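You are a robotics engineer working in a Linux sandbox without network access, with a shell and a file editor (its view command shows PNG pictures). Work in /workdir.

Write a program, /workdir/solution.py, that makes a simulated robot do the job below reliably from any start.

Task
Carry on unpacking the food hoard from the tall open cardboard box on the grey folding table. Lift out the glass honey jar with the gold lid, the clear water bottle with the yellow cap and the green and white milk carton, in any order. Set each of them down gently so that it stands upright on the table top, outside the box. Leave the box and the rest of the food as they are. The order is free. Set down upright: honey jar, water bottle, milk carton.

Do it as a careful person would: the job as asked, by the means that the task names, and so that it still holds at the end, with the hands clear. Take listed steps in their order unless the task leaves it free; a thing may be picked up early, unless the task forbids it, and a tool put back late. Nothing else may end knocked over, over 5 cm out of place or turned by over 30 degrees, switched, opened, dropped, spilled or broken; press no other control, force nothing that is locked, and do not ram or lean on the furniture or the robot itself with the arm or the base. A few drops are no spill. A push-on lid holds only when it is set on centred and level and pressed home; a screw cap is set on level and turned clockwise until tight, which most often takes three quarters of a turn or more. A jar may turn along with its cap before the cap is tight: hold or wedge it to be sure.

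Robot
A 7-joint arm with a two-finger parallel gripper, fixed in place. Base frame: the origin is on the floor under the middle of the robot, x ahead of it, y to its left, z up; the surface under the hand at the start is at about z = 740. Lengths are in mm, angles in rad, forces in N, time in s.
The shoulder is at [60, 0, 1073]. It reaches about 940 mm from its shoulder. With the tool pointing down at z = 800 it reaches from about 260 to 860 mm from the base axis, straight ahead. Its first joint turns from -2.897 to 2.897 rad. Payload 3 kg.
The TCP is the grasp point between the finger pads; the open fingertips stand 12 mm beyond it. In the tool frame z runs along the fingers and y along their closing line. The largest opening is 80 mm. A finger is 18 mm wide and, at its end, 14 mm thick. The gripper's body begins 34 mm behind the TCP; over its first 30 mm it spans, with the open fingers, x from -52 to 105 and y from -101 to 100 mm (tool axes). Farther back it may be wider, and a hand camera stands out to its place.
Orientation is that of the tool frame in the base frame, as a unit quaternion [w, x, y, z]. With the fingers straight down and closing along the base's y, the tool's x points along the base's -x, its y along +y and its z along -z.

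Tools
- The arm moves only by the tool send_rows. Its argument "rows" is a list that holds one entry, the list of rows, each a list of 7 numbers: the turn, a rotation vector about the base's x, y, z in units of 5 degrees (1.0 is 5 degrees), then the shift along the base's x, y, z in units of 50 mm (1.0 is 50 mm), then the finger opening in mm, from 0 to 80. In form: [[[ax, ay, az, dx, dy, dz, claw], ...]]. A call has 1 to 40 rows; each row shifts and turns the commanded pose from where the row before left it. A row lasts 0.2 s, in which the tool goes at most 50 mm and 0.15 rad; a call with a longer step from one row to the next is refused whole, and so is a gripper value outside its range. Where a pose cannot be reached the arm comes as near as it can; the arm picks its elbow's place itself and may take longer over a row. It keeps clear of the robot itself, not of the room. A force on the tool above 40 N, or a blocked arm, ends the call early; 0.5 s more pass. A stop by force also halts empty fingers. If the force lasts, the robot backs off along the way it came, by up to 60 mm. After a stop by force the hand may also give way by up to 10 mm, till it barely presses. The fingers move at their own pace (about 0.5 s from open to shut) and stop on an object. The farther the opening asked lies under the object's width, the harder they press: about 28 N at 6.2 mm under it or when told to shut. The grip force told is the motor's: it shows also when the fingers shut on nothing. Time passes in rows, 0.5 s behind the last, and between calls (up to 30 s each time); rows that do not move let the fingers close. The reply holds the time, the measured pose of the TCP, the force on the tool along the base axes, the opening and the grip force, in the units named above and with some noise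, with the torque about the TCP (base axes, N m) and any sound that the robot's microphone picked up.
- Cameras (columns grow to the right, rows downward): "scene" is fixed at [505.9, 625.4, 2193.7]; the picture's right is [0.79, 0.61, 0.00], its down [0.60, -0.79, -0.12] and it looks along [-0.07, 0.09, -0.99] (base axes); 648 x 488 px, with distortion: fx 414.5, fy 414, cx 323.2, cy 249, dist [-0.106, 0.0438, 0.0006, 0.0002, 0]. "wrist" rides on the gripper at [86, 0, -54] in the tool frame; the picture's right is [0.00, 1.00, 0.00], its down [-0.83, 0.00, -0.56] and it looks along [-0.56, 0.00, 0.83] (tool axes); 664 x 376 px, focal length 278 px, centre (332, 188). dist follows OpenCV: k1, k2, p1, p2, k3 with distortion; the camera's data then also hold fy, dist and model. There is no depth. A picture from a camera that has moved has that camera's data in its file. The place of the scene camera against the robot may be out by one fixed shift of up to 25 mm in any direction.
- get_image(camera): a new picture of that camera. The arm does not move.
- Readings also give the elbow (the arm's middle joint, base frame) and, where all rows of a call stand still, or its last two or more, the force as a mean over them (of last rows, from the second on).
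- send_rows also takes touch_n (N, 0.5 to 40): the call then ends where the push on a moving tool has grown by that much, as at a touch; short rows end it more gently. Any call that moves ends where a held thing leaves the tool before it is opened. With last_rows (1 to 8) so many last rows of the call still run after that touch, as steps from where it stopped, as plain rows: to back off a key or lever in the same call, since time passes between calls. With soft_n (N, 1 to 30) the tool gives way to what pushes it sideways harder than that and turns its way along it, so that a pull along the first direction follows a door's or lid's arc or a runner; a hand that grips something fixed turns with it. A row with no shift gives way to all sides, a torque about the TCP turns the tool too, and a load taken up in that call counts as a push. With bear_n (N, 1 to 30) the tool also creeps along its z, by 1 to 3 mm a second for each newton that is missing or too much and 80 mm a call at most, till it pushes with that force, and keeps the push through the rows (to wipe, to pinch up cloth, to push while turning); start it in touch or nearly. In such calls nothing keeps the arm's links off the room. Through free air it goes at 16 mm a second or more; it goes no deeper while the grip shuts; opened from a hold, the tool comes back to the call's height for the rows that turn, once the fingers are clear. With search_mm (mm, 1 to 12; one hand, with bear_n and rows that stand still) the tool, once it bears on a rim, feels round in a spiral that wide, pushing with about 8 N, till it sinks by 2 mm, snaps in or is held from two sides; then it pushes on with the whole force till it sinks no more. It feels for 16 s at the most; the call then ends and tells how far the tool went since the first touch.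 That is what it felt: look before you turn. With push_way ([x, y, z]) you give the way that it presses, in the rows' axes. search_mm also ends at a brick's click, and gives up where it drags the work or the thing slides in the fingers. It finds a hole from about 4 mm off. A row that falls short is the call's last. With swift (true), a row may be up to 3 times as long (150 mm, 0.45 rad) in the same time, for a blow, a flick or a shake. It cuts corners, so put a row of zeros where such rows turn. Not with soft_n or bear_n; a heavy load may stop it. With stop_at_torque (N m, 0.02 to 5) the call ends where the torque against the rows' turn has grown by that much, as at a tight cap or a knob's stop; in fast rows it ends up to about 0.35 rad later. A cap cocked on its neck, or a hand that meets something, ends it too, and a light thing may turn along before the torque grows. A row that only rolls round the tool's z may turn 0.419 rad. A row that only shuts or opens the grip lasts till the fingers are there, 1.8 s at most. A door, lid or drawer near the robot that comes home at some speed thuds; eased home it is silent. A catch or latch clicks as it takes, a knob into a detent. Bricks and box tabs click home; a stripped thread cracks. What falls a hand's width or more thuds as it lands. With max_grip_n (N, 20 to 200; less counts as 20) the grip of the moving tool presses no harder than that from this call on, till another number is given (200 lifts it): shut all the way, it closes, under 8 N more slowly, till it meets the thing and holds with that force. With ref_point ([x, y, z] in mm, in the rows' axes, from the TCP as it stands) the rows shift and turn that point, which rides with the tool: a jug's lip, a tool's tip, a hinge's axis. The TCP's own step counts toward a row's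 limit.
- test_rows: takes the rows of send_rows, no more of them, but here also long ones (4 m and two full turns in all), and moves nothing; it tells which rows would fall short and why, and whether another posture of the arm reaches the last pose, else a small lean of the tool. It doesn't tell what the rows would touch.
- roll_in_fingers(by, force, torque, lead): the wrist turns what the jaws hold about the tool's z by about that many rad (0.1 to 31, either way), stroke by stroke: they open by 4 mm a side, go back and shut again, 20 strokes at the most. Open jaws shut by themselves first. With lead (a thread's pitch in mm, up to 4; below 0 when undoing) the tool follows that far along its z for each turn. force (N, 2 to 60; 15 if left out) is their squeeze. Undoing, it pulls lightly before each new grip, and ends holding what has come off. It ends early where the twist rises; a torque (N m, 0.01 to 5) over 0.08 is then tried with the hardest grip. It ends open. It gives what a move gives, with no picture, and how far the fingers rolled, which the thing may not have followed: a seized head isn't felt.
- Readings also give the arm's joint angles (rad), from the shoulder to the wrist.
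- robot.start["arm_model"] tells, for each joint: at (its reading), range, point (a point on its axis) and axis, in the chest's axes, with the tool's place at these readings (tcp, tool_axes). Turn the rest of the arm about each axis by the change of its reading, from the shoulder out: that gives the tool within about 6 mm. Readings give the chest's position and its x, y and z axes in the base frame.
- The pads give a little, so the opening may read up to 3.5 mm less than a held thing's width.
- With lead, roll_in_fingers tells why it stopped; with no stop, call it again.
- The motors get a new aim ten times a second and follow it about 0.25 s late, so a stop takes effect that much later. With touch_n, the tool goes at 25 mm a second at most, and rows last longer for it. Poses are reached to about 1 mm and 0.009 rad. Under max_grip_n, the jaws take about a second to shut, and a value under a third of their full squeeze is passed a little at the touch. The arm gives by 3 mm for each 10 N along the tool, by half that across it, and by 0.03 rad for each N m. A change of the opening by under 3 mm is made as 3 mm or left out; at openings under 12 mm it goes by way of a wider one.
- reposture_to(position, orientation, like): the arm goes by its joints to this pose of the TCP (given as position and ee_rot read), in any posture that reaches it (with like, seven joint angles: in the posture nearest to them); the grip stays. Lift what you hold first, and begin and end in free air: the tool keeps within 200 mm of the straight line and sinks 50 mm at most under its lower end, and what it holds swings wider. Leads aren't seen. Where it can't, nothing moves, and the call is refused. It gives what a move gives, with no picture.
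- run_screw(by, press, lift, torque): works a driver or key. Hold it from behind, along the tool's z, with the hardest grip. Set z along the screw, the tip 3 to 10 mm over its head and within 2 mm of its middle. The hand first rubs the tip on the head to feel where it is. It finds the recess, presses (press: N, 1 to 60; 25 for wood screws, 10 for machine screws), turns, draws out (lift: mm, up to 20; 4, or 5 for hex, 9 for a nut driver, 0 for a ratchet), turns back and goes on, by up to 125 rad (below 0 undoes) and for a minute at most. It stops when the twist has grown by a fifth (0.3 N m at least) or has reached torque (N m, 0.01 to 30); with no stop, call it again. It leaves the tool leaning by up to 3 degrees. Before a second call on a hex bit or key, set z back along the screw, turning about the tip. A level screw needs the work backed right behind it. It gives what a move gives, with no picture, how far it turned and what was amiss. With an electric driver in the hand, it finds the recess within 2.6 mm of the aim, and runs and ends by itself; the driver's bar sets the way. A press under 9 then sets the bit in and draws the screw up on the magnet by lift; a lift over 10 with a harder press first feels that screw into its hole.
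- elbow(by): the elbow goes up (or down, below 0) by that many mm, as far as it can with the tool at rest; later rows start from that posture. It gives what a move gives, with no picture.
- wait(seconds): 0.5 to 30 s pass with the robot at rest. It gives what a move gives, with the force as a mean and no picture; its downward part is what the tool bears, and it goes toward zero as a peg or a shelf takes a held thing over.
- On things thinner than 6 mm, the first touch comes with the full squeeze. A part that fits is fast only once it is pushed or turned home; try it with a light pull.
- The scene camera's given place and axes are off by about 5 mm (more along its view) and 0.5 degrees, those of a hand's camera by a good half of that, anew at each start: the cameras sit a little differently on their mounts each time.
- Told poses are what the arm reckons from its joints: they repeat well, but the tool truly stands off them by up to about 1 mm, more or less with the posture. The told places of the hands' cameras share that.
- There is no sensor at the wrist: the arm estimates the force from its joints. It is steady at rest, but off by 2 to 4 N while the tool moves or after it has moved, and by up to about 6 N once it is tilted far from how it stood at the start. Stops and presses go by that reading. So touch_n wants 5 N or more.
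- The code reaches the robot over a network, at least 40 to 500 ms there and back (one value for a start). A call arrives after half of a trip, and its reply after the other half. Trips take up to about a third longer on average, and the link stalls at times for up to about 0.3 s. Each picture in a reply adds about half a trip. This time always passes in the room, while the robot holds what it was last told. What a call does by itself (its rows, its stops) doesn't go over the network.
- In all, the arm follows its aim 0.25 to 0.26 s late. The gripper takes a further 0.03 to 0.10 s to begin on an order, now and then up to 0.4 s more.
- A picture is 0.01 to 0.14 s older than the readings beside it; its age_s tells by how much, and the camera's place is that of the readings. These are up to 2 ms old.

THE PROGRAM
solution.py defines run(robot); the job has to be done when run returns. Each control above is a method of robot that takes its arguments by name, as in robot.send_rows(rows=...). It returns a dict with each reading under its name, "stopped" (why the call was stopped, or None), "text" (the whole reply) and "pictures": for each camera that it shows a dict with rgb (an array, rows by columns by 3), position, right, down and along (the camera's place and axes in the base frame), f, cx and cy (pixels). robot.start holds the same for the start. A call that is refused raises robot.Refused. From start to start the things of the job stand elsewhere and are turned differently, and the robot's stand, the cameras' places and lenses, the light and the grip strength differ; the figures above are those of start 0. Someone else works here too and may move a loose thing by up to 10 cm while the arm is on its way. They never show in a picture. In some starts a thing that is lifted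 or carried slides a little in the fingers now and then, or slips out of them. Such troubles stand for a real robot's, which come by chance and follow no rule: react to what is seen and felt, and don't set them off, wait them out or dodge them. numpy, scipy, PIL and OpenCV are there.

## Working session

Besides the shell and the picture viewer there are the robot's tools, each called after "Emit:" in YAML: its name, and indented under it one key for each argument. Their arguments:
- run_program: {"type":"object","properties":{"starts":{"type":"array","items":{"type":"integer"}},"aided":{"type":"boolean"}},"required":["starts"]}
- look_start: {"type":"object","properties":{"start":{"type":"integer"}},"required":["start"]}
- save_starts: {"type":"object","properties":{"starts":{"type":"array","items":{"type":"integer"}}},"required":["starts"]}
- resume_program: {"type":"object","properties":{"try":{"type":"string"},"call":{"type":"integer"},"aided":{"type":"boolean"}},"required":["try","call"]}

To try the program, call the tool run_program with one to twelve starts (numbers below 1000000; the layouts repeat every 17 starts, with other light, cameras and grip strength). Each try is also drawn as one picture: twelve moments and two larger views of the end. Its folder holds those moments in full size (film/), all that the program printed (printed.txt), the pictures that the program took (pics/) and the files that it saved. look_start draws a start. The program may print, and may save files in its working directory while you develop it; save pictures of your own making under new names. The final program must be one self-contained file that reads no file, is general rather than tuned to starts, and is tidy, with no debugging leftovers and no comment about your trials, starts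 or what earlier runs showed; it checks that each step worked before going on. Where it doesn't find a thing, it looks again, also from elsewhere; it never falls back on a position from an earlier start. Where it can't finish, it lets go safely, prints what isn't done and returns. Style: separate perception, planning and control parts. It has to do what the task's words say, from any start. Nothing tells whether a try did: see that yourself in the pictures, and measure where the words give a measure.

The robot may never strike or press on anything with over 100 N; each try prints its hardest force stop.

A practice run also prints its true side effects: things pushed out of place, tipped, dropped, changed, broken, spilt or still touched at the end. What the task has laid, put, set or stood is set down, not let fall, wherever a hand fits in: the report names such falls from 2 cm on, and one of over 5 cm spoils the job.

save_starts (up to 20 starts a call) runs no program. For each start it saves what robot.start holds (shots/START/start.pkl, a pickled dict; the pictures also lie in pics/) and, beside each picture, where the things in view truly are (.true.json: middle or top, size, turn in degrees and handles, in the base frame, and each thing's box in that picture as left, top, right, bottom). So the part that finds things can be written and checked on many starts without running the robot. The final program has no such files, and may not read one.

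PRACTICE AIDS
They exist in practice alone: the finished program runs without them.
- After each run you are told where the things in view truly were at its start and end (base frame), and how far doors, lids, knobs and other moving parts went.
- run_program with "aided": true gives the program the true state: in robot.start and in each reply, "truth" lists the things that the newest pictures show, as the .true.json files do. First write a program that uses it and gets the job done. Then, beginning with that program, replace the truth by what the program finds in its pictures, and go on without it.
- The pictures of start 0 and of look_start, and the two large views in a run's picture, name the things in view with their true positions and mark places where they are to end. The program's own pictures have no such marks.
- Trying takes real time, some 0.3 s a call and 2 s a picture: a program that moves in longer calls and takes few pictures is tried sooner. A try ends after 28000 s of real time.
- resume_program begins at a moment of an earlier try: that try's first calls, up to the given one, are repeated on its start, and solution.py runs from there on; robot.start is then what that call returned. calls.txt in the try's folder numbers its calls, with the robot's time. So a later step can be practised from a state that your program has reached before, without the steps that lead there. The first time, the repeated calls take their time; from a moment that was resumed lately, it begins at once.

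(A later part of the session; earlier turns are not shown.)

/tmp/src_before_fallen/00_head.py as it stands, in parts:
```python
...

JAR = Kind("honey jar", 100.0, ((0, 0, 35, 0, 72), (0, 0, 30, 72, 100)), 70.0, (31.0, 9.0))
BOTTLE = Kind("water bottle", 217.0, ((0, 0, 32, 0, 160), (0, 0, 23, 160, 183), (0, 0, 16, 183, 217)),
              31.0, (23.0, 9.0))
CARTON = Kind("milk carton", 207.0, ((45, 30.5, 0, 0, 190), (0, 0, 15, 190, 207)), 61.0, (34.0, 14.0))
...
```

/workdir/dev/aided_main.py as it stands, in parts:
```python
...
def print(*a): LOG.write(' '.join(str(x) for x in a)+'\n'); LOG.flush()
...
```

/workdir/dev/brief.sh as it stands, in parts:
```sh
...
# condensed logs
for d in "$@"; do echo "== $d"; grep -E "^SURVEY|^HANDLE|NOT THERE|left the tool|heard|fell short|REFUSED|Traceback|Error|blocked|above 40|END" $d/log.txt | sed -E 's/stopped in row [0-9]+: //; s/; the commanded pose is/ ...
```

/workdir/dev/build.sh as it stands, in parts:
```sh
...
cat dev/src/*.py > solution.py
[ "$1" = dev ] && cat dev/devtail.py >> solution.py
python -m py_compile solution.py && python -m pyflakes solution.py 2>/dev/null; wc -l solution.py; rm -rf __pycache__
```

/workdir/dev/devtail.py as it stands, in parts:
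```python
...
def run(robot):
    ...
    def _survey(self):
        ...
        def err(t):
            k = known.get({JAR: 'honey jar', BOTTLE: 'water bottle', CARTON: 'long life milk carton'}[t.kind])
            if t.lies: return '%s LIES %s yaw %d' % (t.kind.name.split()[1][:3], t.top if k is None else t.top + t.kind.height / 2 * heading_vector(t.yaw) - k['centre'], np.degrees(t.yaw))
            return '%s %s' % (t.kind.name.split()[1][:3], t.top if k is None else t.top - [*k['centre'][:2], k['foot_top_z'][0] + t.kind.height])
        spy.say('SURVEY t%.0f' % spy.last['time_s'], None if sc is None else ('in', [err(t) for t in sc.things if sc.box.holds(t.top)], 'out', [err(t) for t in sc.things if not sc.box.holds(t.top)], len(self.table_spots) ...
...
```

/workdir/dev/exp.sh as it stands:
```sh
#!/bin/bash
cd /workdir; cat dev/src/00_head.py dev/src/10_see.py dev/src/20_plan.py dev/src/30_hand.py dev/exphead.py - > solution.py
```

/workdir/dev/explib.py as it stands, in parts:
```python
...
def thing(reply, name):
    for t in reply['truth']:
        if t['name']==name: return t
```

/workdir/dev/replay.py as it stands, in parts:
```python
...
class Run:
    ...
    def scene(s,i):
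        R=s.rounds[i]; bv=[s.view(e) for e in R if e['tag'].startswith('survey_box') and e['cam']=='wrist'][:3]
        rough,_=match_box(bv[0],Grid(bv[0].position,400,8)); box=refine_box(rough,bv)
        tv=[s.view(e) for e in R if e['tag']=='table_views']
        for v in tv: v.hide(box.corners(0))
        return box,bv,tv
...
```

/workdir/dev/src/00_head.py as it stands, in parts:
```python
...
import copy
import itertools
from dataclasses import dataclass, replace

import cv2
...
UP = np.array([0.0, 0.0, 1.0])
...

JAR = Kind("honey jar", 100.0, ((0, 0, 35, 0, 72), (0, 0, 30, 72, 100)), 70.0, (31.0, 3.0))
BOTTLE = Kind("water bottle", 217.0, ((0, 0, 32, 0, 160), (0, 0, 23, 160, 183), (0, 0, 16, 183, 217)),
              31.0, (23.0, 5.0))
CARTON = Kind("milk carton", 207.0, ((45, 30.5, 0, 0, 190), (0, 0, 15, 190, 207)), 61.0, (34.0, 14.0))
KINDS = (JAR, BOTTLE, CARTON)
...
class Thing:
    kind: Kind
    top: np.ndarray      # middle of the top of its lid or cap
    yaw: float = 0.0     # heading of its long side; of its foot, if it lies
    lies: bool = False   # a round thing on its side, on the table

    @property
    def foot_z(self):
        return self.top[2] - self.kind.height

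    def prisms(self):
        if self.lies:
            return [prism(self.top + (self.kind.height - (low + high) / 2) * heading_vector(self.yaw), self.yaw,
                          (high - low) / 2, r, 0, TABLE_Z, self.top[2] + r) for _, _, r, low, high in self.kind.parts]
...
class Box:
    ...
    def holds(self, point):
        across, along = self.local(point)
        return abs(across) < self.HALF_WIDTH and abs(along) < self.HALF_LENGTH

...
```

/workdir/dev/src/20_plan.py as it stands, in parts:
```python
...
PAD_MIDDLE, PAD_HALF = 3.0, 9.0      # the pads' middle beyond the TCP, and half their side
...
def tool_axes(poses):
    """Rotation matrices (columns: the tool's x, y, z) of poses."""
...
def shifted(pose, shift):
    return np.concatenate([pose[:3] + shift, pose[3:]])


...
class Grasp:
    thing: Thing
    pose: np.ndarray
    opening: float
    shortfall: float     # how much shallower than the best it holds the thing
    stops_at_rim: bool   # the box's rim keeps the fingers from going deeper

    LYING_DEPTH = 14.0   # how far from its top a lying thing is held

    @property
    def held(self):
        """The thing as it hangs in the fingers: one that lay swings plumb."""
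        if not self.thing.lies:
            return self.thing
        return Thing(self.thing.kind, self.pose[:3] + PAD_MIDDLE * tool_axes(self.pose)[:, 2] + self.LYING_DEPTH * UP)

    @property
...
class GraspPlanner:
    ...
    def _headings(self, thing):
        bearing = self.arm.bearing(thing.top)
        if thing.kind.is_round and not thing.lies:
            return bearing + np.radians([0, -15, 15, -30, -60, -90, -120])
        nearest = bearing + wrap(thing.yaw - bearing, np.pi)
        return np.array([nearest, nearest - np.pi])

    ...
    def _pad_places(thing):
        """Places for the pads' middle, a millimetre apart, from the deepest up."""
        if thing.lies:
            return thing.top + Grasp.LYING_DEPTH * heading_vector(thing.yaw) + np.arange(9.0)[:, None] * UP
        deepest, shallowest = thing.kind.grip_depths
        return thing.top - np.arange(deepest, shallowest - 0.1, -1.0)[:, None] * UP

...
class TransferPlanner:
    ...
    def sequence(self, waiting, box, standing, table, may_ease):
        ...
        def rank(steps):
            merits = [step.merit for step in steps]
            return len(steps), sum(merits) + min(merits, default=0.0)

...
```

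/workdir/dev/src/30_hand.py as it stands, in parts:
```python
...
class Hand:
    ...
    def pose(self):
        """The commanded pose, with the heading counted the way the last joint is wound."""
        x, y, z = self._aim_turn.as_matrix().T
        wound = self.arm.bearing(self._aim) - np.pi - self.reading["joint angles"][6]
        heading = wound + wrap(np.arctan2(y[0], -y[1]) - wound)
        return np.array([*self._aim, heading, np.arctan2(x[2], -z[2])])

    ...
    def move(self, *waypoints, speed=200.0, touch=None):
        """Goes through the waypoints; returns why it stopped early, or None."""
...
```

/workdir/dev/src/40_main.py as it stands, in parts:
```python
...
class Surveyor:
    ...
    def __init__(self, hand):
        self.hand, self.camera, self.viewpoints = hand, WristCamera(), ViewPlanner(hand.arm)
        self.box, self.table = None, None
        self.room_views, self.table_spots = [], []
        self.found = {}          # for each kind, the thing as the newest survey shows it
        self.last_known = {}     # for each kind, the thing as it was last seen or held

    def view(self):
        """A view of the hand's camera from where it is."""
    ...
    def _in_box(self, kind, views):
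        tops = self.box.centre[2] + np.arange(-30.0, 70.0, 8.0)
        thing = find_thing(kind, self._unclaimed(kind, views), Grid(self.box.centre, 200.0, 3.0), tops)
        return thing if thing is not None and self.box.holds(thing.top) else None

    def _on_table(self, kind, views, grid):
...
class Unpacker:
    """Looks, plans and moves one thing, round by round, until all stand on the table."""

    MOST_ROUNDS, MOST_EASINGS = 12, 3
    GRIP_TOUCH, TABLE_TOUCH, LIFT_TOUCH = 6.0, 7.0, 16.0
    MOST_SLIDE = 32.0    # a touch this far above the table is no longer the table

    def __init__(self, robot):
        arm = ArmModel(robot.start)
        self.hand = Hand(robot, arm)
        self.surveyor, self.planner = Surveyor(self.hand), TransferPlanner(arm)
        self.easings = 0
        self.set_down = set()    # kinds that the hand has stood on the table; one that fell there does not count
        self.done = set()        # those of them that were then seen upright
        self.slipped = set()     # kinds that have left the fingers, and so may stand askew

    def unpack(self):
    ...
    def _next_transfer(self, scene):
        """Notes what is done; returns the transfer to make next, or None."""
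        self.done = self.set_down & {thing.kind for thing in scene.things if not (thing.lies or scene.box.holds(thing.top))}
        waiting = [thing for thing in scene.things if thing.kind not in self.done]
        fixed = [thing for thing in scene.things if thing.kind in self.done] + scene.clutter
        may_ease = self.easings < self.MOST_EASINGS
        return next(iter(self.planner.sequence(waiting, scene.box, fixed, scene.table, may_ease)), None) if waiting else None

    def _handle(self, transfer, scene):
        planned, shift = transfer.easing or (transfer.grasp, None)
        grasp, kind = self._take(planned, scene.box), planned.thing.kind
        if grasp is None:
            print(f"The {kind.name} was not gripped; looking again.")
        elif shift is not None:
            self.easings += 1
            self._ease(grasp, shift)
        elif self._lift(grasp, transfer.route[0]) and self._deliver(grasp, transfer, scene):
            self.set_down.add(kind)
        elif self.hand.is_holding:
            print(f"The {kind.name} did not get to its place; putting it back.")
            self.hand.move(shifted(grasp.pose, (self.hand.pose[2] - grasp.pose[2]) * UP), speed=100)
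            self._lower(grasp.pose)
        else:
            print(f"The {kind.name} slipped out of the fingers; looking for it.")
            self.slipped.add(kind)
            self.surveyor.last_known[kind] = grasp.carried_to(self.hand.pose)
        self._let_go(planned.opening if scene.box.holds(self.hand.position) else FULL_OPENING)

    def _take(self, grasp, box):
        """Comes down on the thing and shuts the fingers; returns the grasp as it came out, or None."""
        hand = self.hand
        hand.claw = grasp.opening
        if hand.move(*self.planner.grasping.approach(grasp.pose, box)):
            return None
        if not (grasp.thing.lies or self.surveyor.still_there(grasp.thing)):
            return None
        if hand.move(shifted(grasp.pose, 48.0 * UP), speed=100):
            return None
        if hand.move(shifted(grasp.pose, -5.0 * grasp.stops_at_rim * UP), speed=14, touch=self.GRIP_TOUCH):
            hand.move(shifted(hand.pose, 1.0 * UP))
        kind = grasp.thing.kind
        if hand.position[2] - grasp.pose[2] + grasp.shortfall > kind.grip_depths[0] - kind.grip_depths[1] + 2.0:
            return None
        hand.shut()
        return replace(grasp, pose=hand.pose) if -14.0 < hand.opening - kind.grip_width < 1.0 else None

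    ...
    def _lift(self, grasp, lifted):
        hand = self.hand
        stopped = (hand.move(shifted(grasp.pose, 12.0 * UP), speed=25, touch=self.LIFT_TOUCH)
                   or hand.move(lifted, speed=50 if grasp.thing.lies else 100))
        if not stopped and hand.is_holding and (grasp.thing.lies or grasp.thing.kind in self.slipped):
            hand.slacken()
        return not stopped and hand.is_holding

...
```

```bash
cd /workdir; f(){ grep -vE "^  [0-9]+ (let_go|ease)" runs/033_start$1/log.txt | sed -E 's/ F \[[^]]*\]//; s/ q3 \S+//; s/stopped in row [0-9]+: //' | cut -c1-165; }; echo ==10; f 10 | sed -n '8,40p' | grep -v "bot rel\|car rel"; echo == 7; f 7 | sed -n '8,200p' | grep -v "bot rel\|car rel"; echo == 5;  f 5 | grep -A12 -m1 "HANDLE.*carton"
```

```text
==10
  27 lift rows t50 [628.8, 79.7, 1118.6] o 0.0 g 27.0  jar rel [ -13  -10 -109] foot 954 tilt 10 FORCED: the held thing left the tool
SURVEY t67 ('in', ['jar [-5.2 -3.5  7.6]', 'bot [ 1.3  0.5 -0.8]', 'car [ 0.9  0.2 -0.5]'], 'out', [], 3, 'lamp', 2)
HANDLE honey jar [ 610.8   66.5 1033.6] h 0 lean 0 open 80.0 short 0.0 rim False place [680. 400. 812.] merit 49
  42 take rows t78 [610.5, 65.7, 1103.6] o 80.0 g 0.1  jar rel [  6   4 -94] foot 954 tilt 10 
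  NOT THERE
SURVEY t95 ('in', ['jar [-5.  -3.3  7.7]', 'bot [ 1.3  0.8 -0.5]', 'car [ 1.1  0.5 -0.2]'], 'out', [], 3, 'lamp', 2)
HANDLE honey jar [ 611.    66.7 1033.7] h 0 lean 0 open 80.0 short 0.0 rim False place [680. 400. 812.] merit 49
  59 take rows t108 [611.3, 66.4, 1103.8] o 80.0 g 0.0  jar rel [  5   4 -94] foot 954 tilt 10 
  61 take rows t110 [611.9, 65.8, 1081.5] o 80.0 g 0.1  jar rel [  4   4 -72] foot 954 tilt 10 
  62 take rows t115 [611.6, 66.0, 1032.6] o 80.0 g 0.0  jar rel [  4   4 -23] foot 954 tilt 10 
  63 take rows t116 [611.6, 66.0, 1032.8] o 67.8 g 34.6  jar rel [  4   1 -23] foot 953 tilt 11 
  64 lift rows t118 [611.6, 65.9, 1045.2] o 67.8 g 35.2  jar rel [  4   1 -23] foot 965 tilt 11 
  65 lift rows t120 [611.1, 65.9, 1136.6] o 67.8 g 34.6  jar rel [  5   1 -24] foot 1057 tilt 11 
  66 lift rows t122 [610.7, 66.8, 1137.0] o 67.8 g 11.6  jar rel [  4   1 -24] foot 1057 tilt 11 
  67 lift rows t124 [610.9, 66.9, 1136.2] o 67.8 g 33.7  jar rel [  4   1 -23] foot 1056 tilt 11 
  68 deliver rows t129 [680.6, 399.8, 849.7] o 67.8 g 34.1  jar rel [  4   0 -24] foot 770 tilt 11 
  69 deliver/lower rows t133 [680.8, 400.2, 815.2] o 67.8 g 34.0  jar rel [  5   0 -23] foot 736 tilt 10 the force on the tool changed by as much as was ask
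SURVEY t162 ('in', ['bot [ 1.2  0.5 -0.6]', 'car [ 0.9  0.2 -0.2]'], 'out', ['jar [1.1 0.7 0. ]'], 3, 'lamp', 2)
HANDLE water bottle [ 675.6  -26.5 1050.4] h 0 lean 10 open 42.0 short 1.0 rim False place [800. 300. 938.] merit 44
SURVEY t213 ('in', ['car [ 0.9 -0.1 -0.3]'], 'out', ['jar [ 1.5  1.2 -0. ]', 'bot [ 0.8  1.  -0.1]'], 3, 'lamp', 2)
HANDLE-EASE milk carton [ 635.9  -96.1 1043.7] h 9 lean 0 open 80.0 short 15.0 rim True place [500. 400. 917.] merit 43
== 7
  25 lift rows t57 [439.9, 602.4, 1118.3] o 0.0 g 15.4  jar rel [ -24   -4 -112] foot 943 tilt 23 FORCED: the held thing left the tool
SURVEY t74 ('in', ['jar [-18.   -0.1   0.9]', 'bot [-0.4  1.3  1.7]', 'car [0.6 0.3 2.3]'], 'out', [], 2, 'lamp', 0)
HANDLE water bottle [ 567.   529.8 1052.6] h 0 lean 15 open 42.0 short 1.0 rim False place [280.  780.  937.9] merit 42
SURVEY t142 ('in', ['jar [-18.    0.7   1.2]', 'car [0.5 0.3 2.7]'], 'out', ['bot [ 0.3  1.8 -0. ]'], 2, 'lamp', 0)
HANDLE honey jar [ 398.   598.7 1042.2] h 0 lean 0 open 80.0 short 27.0 rim True place [100. 700. 839.] merit 8
  64 take rows t148 [398.7, 598.2, 1112.7] o 80.0 g 0.0  jar rel [  17    0 -107] foot 942 tilt 24 
  NOT THERE
SURVEY t180 ('in', ['car [0.6 0.6 2.6]'], 'out', ['bot [ 1.3 -0.3 -0. ]'], 2, 'lamp', 0)
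HANDLE-EASE milk carton [ 588.4  452.4 1045.6] h 5 lean 5 open 80.0 short 14.0 rim True place [120. 700. 918.] merit 42
SURVEY t227 ('in', ['jar [-17.7   1.1   1.7]', 'car [0.5 0.9 2.7]'], 'out', ['bot [ 1.2 -0.4 -0. ]'], 2, 'lamp', 0)
HANDLE honey jar [ 398.3  599.1 1042.7] h 0 lean 0 open 80.0 short 27.0 rim True place [ 80. 580. 839.] merit 5
  108 take rows t234 [397.9, 598.3, 1111.8] o 80.0 g 0.1  jar rel [  18    0 -106] foot 942 tilt 24 
  NOT THERE
SURVEY t254 ('in', ['jar [-18.2   1.1   0.8]', 'car [0.6 1.  2.7]'], 'out', ['bot [ 1.2 -0.2 -0. ]'], 2, 'lamp', 0)
HANDLE honey jar [ 397.8  599.1 1042.8] h 0 lean 0 open 80.0 short 28.0 rim True place [ 80. 580. 840.] merit 3
  122 take rows t260 [399.1, 598.8, 1112.3] o 80.0 g 0.1  jar rel [  17   -1 -106] foot 942 tilt 24 
  124 take rows t263 [399.0, 598.9, 1090.6] o 80.0 g 0.0  jar rel [ 17  -1 -85] foot 942 tilt 24 
  125 take rows t268 [400.3, 597.7, 1042.1] o 80.0 g 0.2  jar rel [ 16   0 -36] foot 942 tilt 24 the force on the tool changed by as much as was ask
  126 take rows t269 [399.7, 597.8, 1043.2] o 80.0 g 0.0  jar rel [ 16   0 -37] foot 942 tilt 24 
  127 take rows t276 [401.3, 596.8, 1051.1] o 61.9 g 20.2  jar rel [ 13   2 -45] foot 946 tilt 16 
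  128 lift rows t278 [401.4, 596.8, 1053.5] o 59.8 g 19.2  jar rel [ 12   2 -46] foot 949 tilt 14 
  129 lift rows t280 [396.0, 599.6, 1145.0] o 0.0 g 15.9  jar rel [  16   -1 -140] foot 942 tilt 22 the held thing left the tool; the commanded pose is 
SURVEY t298 ('in', ['jar [-16.4  -0.3   2. ]', 'car [-0.   1.3  2.6]'], 'out', ['bot [ 1.7 -0.8 -0. ]'], 2, 'lamp', 0)
HANDLE honey jar [ 395.6  598.7 1044. ] h 0 lean 0 open 80.0 short 28.0 rim True place [ 60. 620. 840.] merit 5
  142 take rows t305 [395.7, 598.7, 1114.2] o 79.6 g 0.1  jar rel [  16    0 -109] foot 942 tilt 22 
  NOT THERE
SURVEY t325 ('in', ['jar [-16.5  -0.2   1.8]', 'car [-0.1  1.   2.6]'], 'out', ['bot [ 1.7 -0.9 -0. ]'], 2, 'lamp', 0)
HANDLE milk carton [ 575.7  463.8 1033.6] h 3 lean 5 open 72.0 short 2.0 rim False place [120. 700. 918.] merit 42
SURVEY t382 ('in', ['jar [-17.3   0.5   0.4]'], 'out', ['bot [ 1.  -0.5 -0. ]', 'car [ 1.9  1.2 -0. ]'], 2, 'lamp', 0)
SURVEY t399 ('in', ['jar [-16.    0.1   2.4]'], 'out', ['bot [ 1.1  0.2 -0. ]', 'car [ 1.3  1.1 -0. ]'], 2, 'lamp', 0)
HANDLE honey jar [ 396.   599.1 1044.4] h 0 lean 0 open 80.0 short 28.0 rim True place [ 20. 600. 840.] merit -36
  188 take rows t404 [395.4, 599.1, 1114.4] o 80.0 g 0.0  jar rel [  17    0 -109] foot 942 tilt 22 
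  NOT THERE
SURVEY t423 ('in', ['jar [-17.1   0.4   0.8]'], 'out', ['bot [ 1.4 -1.  -0. ]', 'car [ 1.7  1.3 -0. ]'], 2, 'lamp', 0)
SURVEY t441 ('in', ['jar [-16.6   0.3   0.8]'], 'out', ['bot [ 2.3 -1.1 -0. ]', 'car [ 2.2  1.7 -0. ]'], 2, 'lamp', 0)
END t 440.9
== 5
HANDLE-EASE milk carton [ 537.7  432.5 1042.5] h 3 lean 0 open 80.0 short 13.0 rim True place [ 60. 560. 917.] merit 40
  80 take rows t142 [538.2, 433.0, 1112.0] o 79.9 g 0.1  car rel [  -2    0 -157] foot 853 tilt 0 
  82 take rows t144 [538.4, 433.4, 1090.7] o 79.9 g 0.1  car rel [  -2    0 -136] foot 853 tilt 0 
  83 take rows t149 [538.4, 433.3, 1037.6] o 79.9 g 0.0  car rel [ -2   0 -83] foot 853 tilt 0 
  84 take rows t155 [538.9, 432.5, 1038.1] o 62.4 g 27.9  car rel [ -3   0 -83] foot 853 tilt 0 
SURVEY t193 ('in', ['car [1.4 0.1 0.5]'], 'out', ['bot [ 2.4  1.1 -0. ]'], 4, 'lamp', 0)
HANDLE-EASE milk carton [ 537.4  433.1 1042.5] h 3 lean 0 open 80.0 short 13.0 rim True place [ 60. 560. 917.] merit 40
  110 take rows t198 [537.9, 432.0, 1113.9] o 79.5 g 0.0  car rel [  -2    1 -159] foot 853 tilt 0 
  112 take rows t200 [537.6, 432.9, 1091.1] o 79.5 g 0.1  car rel [  -2    0 -136] foot 853 tilt 0 
  113 take rows t204 [537.8, 432.6, 1037.1] o 79.5 g 0.2  car rel [ -2   0 -82] foot 853 tilt 0 
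  114 take rows t211 [538.0, 432.2, 1037.1] o 62.4 g 27.4  car rel [ -2   1 -82] foot 853 tilt 0 
SURVEY t252 ('in', ['car [1.2 0.4 0.5]'], 'out', ['bot [ 2.2  0.8 -0. ]'], 4, 'lamp', 0)
HANDLE-EASE milk carton [ 537.2  433.4 1042.5] h 2 lean 0 open 80.0 short 13.0 rim True place [ 60. 560. 917.] merit 40
```

```bash
cd /workdir; cat > dev/sub.py <<'E'
def sub(p,pairs):
    s=open(p).read()
    for a,b in pairs:
        assert s.count(a)==1,(p,a,s.count(a)); s=s.replace(a,b)
    open(p,'w').write(s)
E
cat runs/01[368]_*/log.txt runs/02[0678]_*/log.txt | grep " take rows" | awk '{for(i=1;i<=NF;i++){if($i=="o")o=$(i+1); if($i=="g")g=$(i+1); if($i=="rel")k=$(i-1)}; if(g>8) print k, o}' | sort | uniq -c | awk '{printf "%s %s:%s  ",$2,$3,$1}'
python - <<'E'
import sys; sys.path.insert(0,'dev')
from sub import sub
sub('dev/src/00_head.py',[("70.0, (31.0, 3.0))","70.0, (31.0, 9.0))"),("(23.0, 5.0))","(23.0, 9.0))"),
('''    yaw: float = 0.0     # heading of its long side; of its foot, if it lies
    lies: bool = False   # a round thing on its side, on the table
''','''    yaw: float = 0.0     # heading of its long side, or of its foot if it is askew
    leans: bool = False  # a round thing that has toppled against something in the box
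    lies: bool = False   # a round thing on its side, on the table

    @property
    def is_askew(self):
        return self.leans or self.lies
'''),
("import itertools\n","import itertools\nfrom collections import Counter\n")])
sub('dev/src/20_plan.py',[
('''        """The thing as it hangs in the fingers: one that lay swings plumb."""
        if not self.thing.lies:
            return self.thing
        return Thing(self.thing.kind, self.pose[:3] + PAD_MIDDLE * tool_axes(self.pose)[:, 2] + self.LYING_DEPTH * UP)
''','''        """The thing as it hangs in the fingers: one that was askew swings plumb."""
        if not self.thing.is_askew:
            return self.thing
        return Thing(self.thing.kind, self.pose[:3] + PAD_MIDDLE * tool_axes(self.pose)[:, 2] + self.CAP_DEPTH * UP)
'''),
("    LYING_DEPTH = 14.0   # how far from its top a lying thing is held","    CAP_DEPTH = 14.0     # a thing that is askew is held by its cap, this far from the top"),
("Grasp.LYING_DEPTH * heading","Grasp.CAP_DEPTH * heading"),
("deepest, shallowest = thing.kind.grip_depths\n","deepest, shallowest = (8.0, -2.0) if thing.leans else thing.kind.grip_depths\n"),
("if thing.kind.is_round and not thing.lies:","if thing.kind.is_round and not thing.is_askew:"),
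('''            return len(steps), sum(merits) + min(merits, default=0.0)''','''            frees_leaning_first = any(step.grasp.thing.leans for step in steps[:1])
            return len(steps), frees_leaning_first, sum(merits) + min(merits, default=0.0)'''),
])
sub('dev/src/40_main.py',[
('''        return thing if thing is not None and self.box.holds(thing.top) else None
''','''        if thing is None or not self.box.holds(thing.top):
            return None
        to_seat = (self.fell_from.get(kind, thing).top - thing.top)[:2]
        if kind.is_round and np.linalg.norm(to_seat) > kind.radius:
            return replace(thing, yaw=np.arctan2(to_seat[1], to_seat[0]), leans=True)
        return thing
'''),
('''        self.last_known = {}     # for each kind, the thing as it was last seen or held
''','''        self.last_known = {}     # for each kind, the thing as it was last seen or held
        self.fell_from = {}      # for each kind that has slipped out of the fingers, the thing as it stood before
'''),
('''        self.slipped = set()     # kinds that have left the fingers, and so may stand askew
''','''        self.misses = Counter()  # for each kind, the tries that came to nothing
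'''),
("            self.slipped.add(kind)\n","            self.surveyor.fell_from.setdefault(kind, grasp.thing)\n"),
("(grasp.thing.lies or grasp.thing.kind in self.slipped):","grasp.thing.is_askew:"),
("if not (grasp.thing.lies or self.surveyor","if not (grasp.thing.is_askew or self.surveyor"),
("hand.move(shifted(grasp.pose, -5.0 * grasp.stops_at_rim * UP), speed=14","hand.move(grasp.pose, speed=14"),
("MOST_ROUNDS, MOST_EASINGS = 12, 3","MOST_ROUNDS, MOST_EASINGS, MOST_MISSES = 14, 3, 4"),
('''        waiting = [thing for thing in scene.things if thing.kind not in self.done]
        fixed = [thing for thing in scene.things if thing.kind in self.done] + scene.clutter
''','''        settled = self.done | {kind for kind in KINDS if self.misses[kind] >= self.MOST_MISSES}
        waiting = [thing for thing in scene.things if thing.kind not in settled]
        fixed = [thing for thing in scene.things if thing.kind in settled] + scene.clutter
'''),
('''            print(f"The {kind.name} was not gripped; looking again.")
''','''            print(f"The {kind.name} was not gripped; looking again.")
            self.misses[kind] += 1
'''),
('''putting it back.")
''','''putting it back.")
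            self.misses[kind] += 1
'''),
])
sub('dev/devtail.py',[("            return '%s %s' % (t.kind.name","            return ('%s LEANS %s' if t.leans else '%s %s') % (t.kind.name")])
E
dev/build.sh dev
```

```text
bot 25.0:1  bot 25.7:1  bot 26.2:6  bot 26.3:1  bot 26.4:5  bot 26.5:2  bot 26.6:1  bot 26.7:1  bot 26.8:1  bot 27.0:1  bot 27.2:2  bot 27.4:1  bot 27.5:1  bot 29.8:2  bot 29.9:1  bot 30.0:2  bot 30.1:2  bot 30.2:2  bot 30.3:2  bot 30.4:7  bot 30.5:4  bot 30.7:2  bot 30.8:1  car 58.8:5  car 58.9:14  car 59.0:17  car 59.1:7  car 59.2:31  car 59.3:12  car 59.4:6  car 59.5:5  car 59.6:3  jar 58.7:1  jar 59.2:1  jar 62.0:1  jar 64.8:1  jar 65.0:1  jar 65.2:1  jar 66.2:1  jar 66.5:1  jar 66.6:1  jar 66.7:1  jar 67.0:1  jar 67.3:4  jar 67.4:1  jar 67.5:3  jar 67.7:1  jar 67.8:2  jar 67.9:1  jar 68.3:2  jar 68.4:1  jar 68.5:2  jar 68.6:1  jar 68.7:1  jar 68.8:7  jar 68.9:2  jar 69.0:1  jar 69.2:2  jar 69.3:1  jar 69.4:1  jar 69.5:1  jar 69.6:5  jar 69.7:4  jar 69.8:1  1586 solution.py
```

```bash
cd /workdir; ls; ls dev dev/src; wc -l dev/src/*; cat dev/drop.json; cat dev/src/00_head.py
```

```text
dev
pics
runs
shots
solution.py
start0
dev:
aided_main.py
armgap.py
brief.sh
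build.sh
cam.py
data.py
devtail.py
drop.json
exp.sh
exphead.py
explib.py
fk.py
joints.py
replay.py
slides.py
src
sub.py
testlie.py
testplan.py
testsee.py
truthstub.py

dev/src:
00_head.py
10_see.py
20_plan.py
30_hand.py
40_main.py
  166 dev/src/00_head.py
  426 dev/src/10_see.py
  458 dev/src/20_plan.py
  117 dev/src/30_hand.py
  338 dev/src/40_main.py
 1505 total
{"kinds":["honey jar"],"n":1,"mode":"lift","offset":[25,45],"part":[0.4,0.8]}
"""Lift the honey jar, the water bottle and the milk carton out of the box and stand them on the table.

Lengths are in mm, angles in rad, forces in N; places are in the robot's base frame.
"""
import copy
import itertools
from collections import Counter
from dataclasses import dataclass, replace

import cv2
import numpy as np
from scipy import ndimage
from scipy.spatial.transform import Rotation

# ======================================================================================
# The things
# ======================================================================================

TABLE_Z = 740.0
UP = np.array([0.0, 0.0, 1.0])


def heading_vector(angle):
    angle = np.asarray(angle, float)
    return np.stack([np.cos(angle), np.sin(angle), np.zeros_like(angle)], -1)


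def wrap(angle, period=2 * np.pi):
    return (angle + period / 2) % period - period / 2


def prism(centre, yaw, half_length, half_width, radius, low, high):
    """An upright prism over a rectangle that is grown by a radius."""
    return [centre[0], centre[1], yaw, half_length, half_width, radius, low, high]


def clearance(centres, sizes, prisms):
    """Least distance between bodies and upright prisms, for each pose.

    centres is (poses, bodies, 3); sizes gives each body as an upright cylinder with a rounded skin:
    (radius, half height, skin).
    """
    least = np.full(len(centres), np.inf)
    for x, y, yaw, half_length, half_width, radius, low, high in prisms:
        dx, dy = centres[..., 0] - x, centres[..., 1] - y
        u = np.abs(dx * np.cos(yaw) + dy * np.sin(yaw)) - half_length
        v = np.abs(dy * np.cos(yaw) - dx * np.sin(yaw)) - half_width
        level = np.hypot(np.maximum(u, 0), np.maximum(v, 0)) + np.minimum(np.maximum(u, v), 0) - radius - sizes[:, 0]
        upright = np.abs(centres[..., 2] - (low + high) / 2) - (high - low) / 2 - sizes[:, 1]
        gap = np.hypot(np.maximum(level, 0), np.maximum(upright, 0)) + np.minimum(np.maximum(level, upright), 0)
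        least = np.minimum(least, (gap - sizes[:, 2]).min(1))
    return least


@dataclass(frozen=True)
class Kind:
    name: str
    height: float        # from the foot to the top of the lid or cap
    parts: tuple         # (half length, half width, radius, low, high) above the foot
    grip_width: float
    grip_depths: tuple   # deepest and shallowest place of the pads' middle under the top

    @property
    def is_round(self):
        return self.parts[0][0] == 0

    @property
    def radius(self):
        half_length, half_width, radius = self.parts[0][:3]
        return float(np.hypot(half_length, half_width)) + radius


JAR = Kind("honey jar", 100.0, ((0, 0, 35, 0, 72), (0, 0, 30, 72, 100)), 70.0, (31.0, 9.0))
BOTTLE = Kind("water bottle", 217.0, ((0, 0, 32, 0, 160), (0, 0, 23, 160, 183), (0, 0, 16, 183, 217)),
              31.0, (23.0, 9.0))
CARTON = Kind("milk carton", 207.0, ((45, 30.5, 0, 0, 190), (0, 0, 15, 190, 207)), 61.0, (34.0, 14.0))
KINDS = (JAR, BOTTLE, CARTON)


@dataclass(frozen=True)
class Thing:
    kind: Kind
    top: np.ndarray      # middle of the top of its lid or cap
    yaw: float = 0.0     # heading of its long side, or of its foot if it is askew
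    leans: bool = False  # a round thing that has toppled against something in the box
    lies: bool = False   # a round thing on its side, on the table

    @property
    def is_askew(self):
        return self.leans or self.lies

    @property
    def foot_z(self):
        return self.top[2] - self.kind.height

    def prisms(self):
        if self.lies:
            return [prism(self.top + (self.kind.height - (low + high) / 2) * heading_vector(self.yaw), self.yaw,
                          (high - low) / 2, r, 0, TABLE_Z, self.top[2] + r) for _, _, r, low, high in self.kind.parts]
        return [prism(self.top, self.yaw, a, b, r, self.foot_z + low, self.foot_z + high)
                for a, b, r, low, high in self.kind.parts]

    def corners(self, margin):
        """Corners of a body that encloses the thing with a margin."""
        ring = (self.kind.radius + margin) * heading_vector(np.linspace(0, 2 * np.pi, 12, endpoint=False))
        footward = heading_vector(self.yaw) if self.lies else -UP
        return np.concatenate([self.top + ring, self.top + ring + self.kind.height * footward])

    def gap_to(self, prisms):
        """Least distance between the thing's body and the prisms."""
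        a, b, radius, low, high = self.kind.parts[0]
        outline = {(u * a, v * b) for u in np.linspace(-1, 1, 13) for v in np.linspace(-1, 1, 9) if max(abs(u), abs(v)) == 1}
        ahead, side = heading_vector(self.yaw), heading_vector(self.yaw + np.pi / 2)
        middle = self.top + ((low + high) / 2 - self.kind.height) * UP
        centres = np.array([middle + u * ahead + v * side for u, v in outline])
        return clearance(centres[None], np.tile([radius, (high - low) / 2, 0.0], (len(centres), 1)), prisms)[0]


@dataclass(frozen=True)
class Clutter:
    """Something on the table that is only to be kept clear of."""
    top: np.ndarray
    radius: float
    height: float

    def prisms(self):
        return [prism(self.top, 0.0, 0, 0, self.radius, self.top[2] - self.height, self.top[2])]


@dataclass(frozen=True)
class Box:
    """The open box; its lid lies folded out flat, with the tuck flap standing up at its edge."""
    centre: np.ndarray   # middle of the opening, at the height of the rim
    lid_heading: float

    HEIGHT, HALF_WIDTH, HALF_LENGTH, LID_WIDTH, FLAP_HEIGHT, WALL = 290.0, 74.0, 156.0, 142.0, 36.0, 4.0

    def local(self, points):
        offset = np.asarray(points)[..., :2] - self.centre[:2]
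        c, s = np.cos(self.lid_heading), np.sin(self.lid_heading)
        return offset[..., 0] * c + offset[..., 1] * s, offset[..., 1] * c - offset[..., 0] * s

    def holds(self, point):
        across, along = self.local(point)
        return abs(across) < self.HALF_WIDTH and abs(along) < self.HALF_LENGTH

    def corners(self, margin):
        """Corners of the box's body, grown by a margin."""
        out, side = heading_vector([self.lid_heading, self.lid_heading + np.pi / 2])
        return np.array([self.centre + u * (self.HALF_WIDTH + margin) * out + v * (self.HALF_LENGTH + margin) * side + z * UP
                         for u in (-1, 1) for v in (-1, 1) for z in (-self.HEIGHT, self.FLAP_HEIGHT)])

    def prisms(self, padding=0.0):
        """The walls, thickened outward by a padding, the lid and the flaps."""
        w, n, rim = self.HALF_WIDTH, self.HALF_LENGTH, self.centre[2]
        t, floor = (self.WALL + padding) / 2, rim - self.HEIGHT
        inset = self.WALL - t
        slabs = [(w - inset, 0, t, n, floor, rim), (inset - w, 0, t, n, floor, rim),
                 (0, n - inset, w, t, floor, rim), (0, inset - n, w, t, floor, rim),
                 (w + self.LID_WIDTH / 2, 0, self.LID_WIDTH / 2, n + 6, rim - 8, rim),
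                 (w + self.LID_WIDTH, 0, 8, n + 6, rim - 8, rim + self.FLAP_HEIGHT),
                 (-w - 17, 0, 17, 32, rim - 35, rim)]
        out, side = heading_vector(self.lid_heading), heading_vector(self.lid_heading + np.pi / 2)
        return [prism(self.centre + u * out + v * side, self.lid_heading, a, b, 0, low, high)
                for u, v, a, b, low, high in slabs]
```

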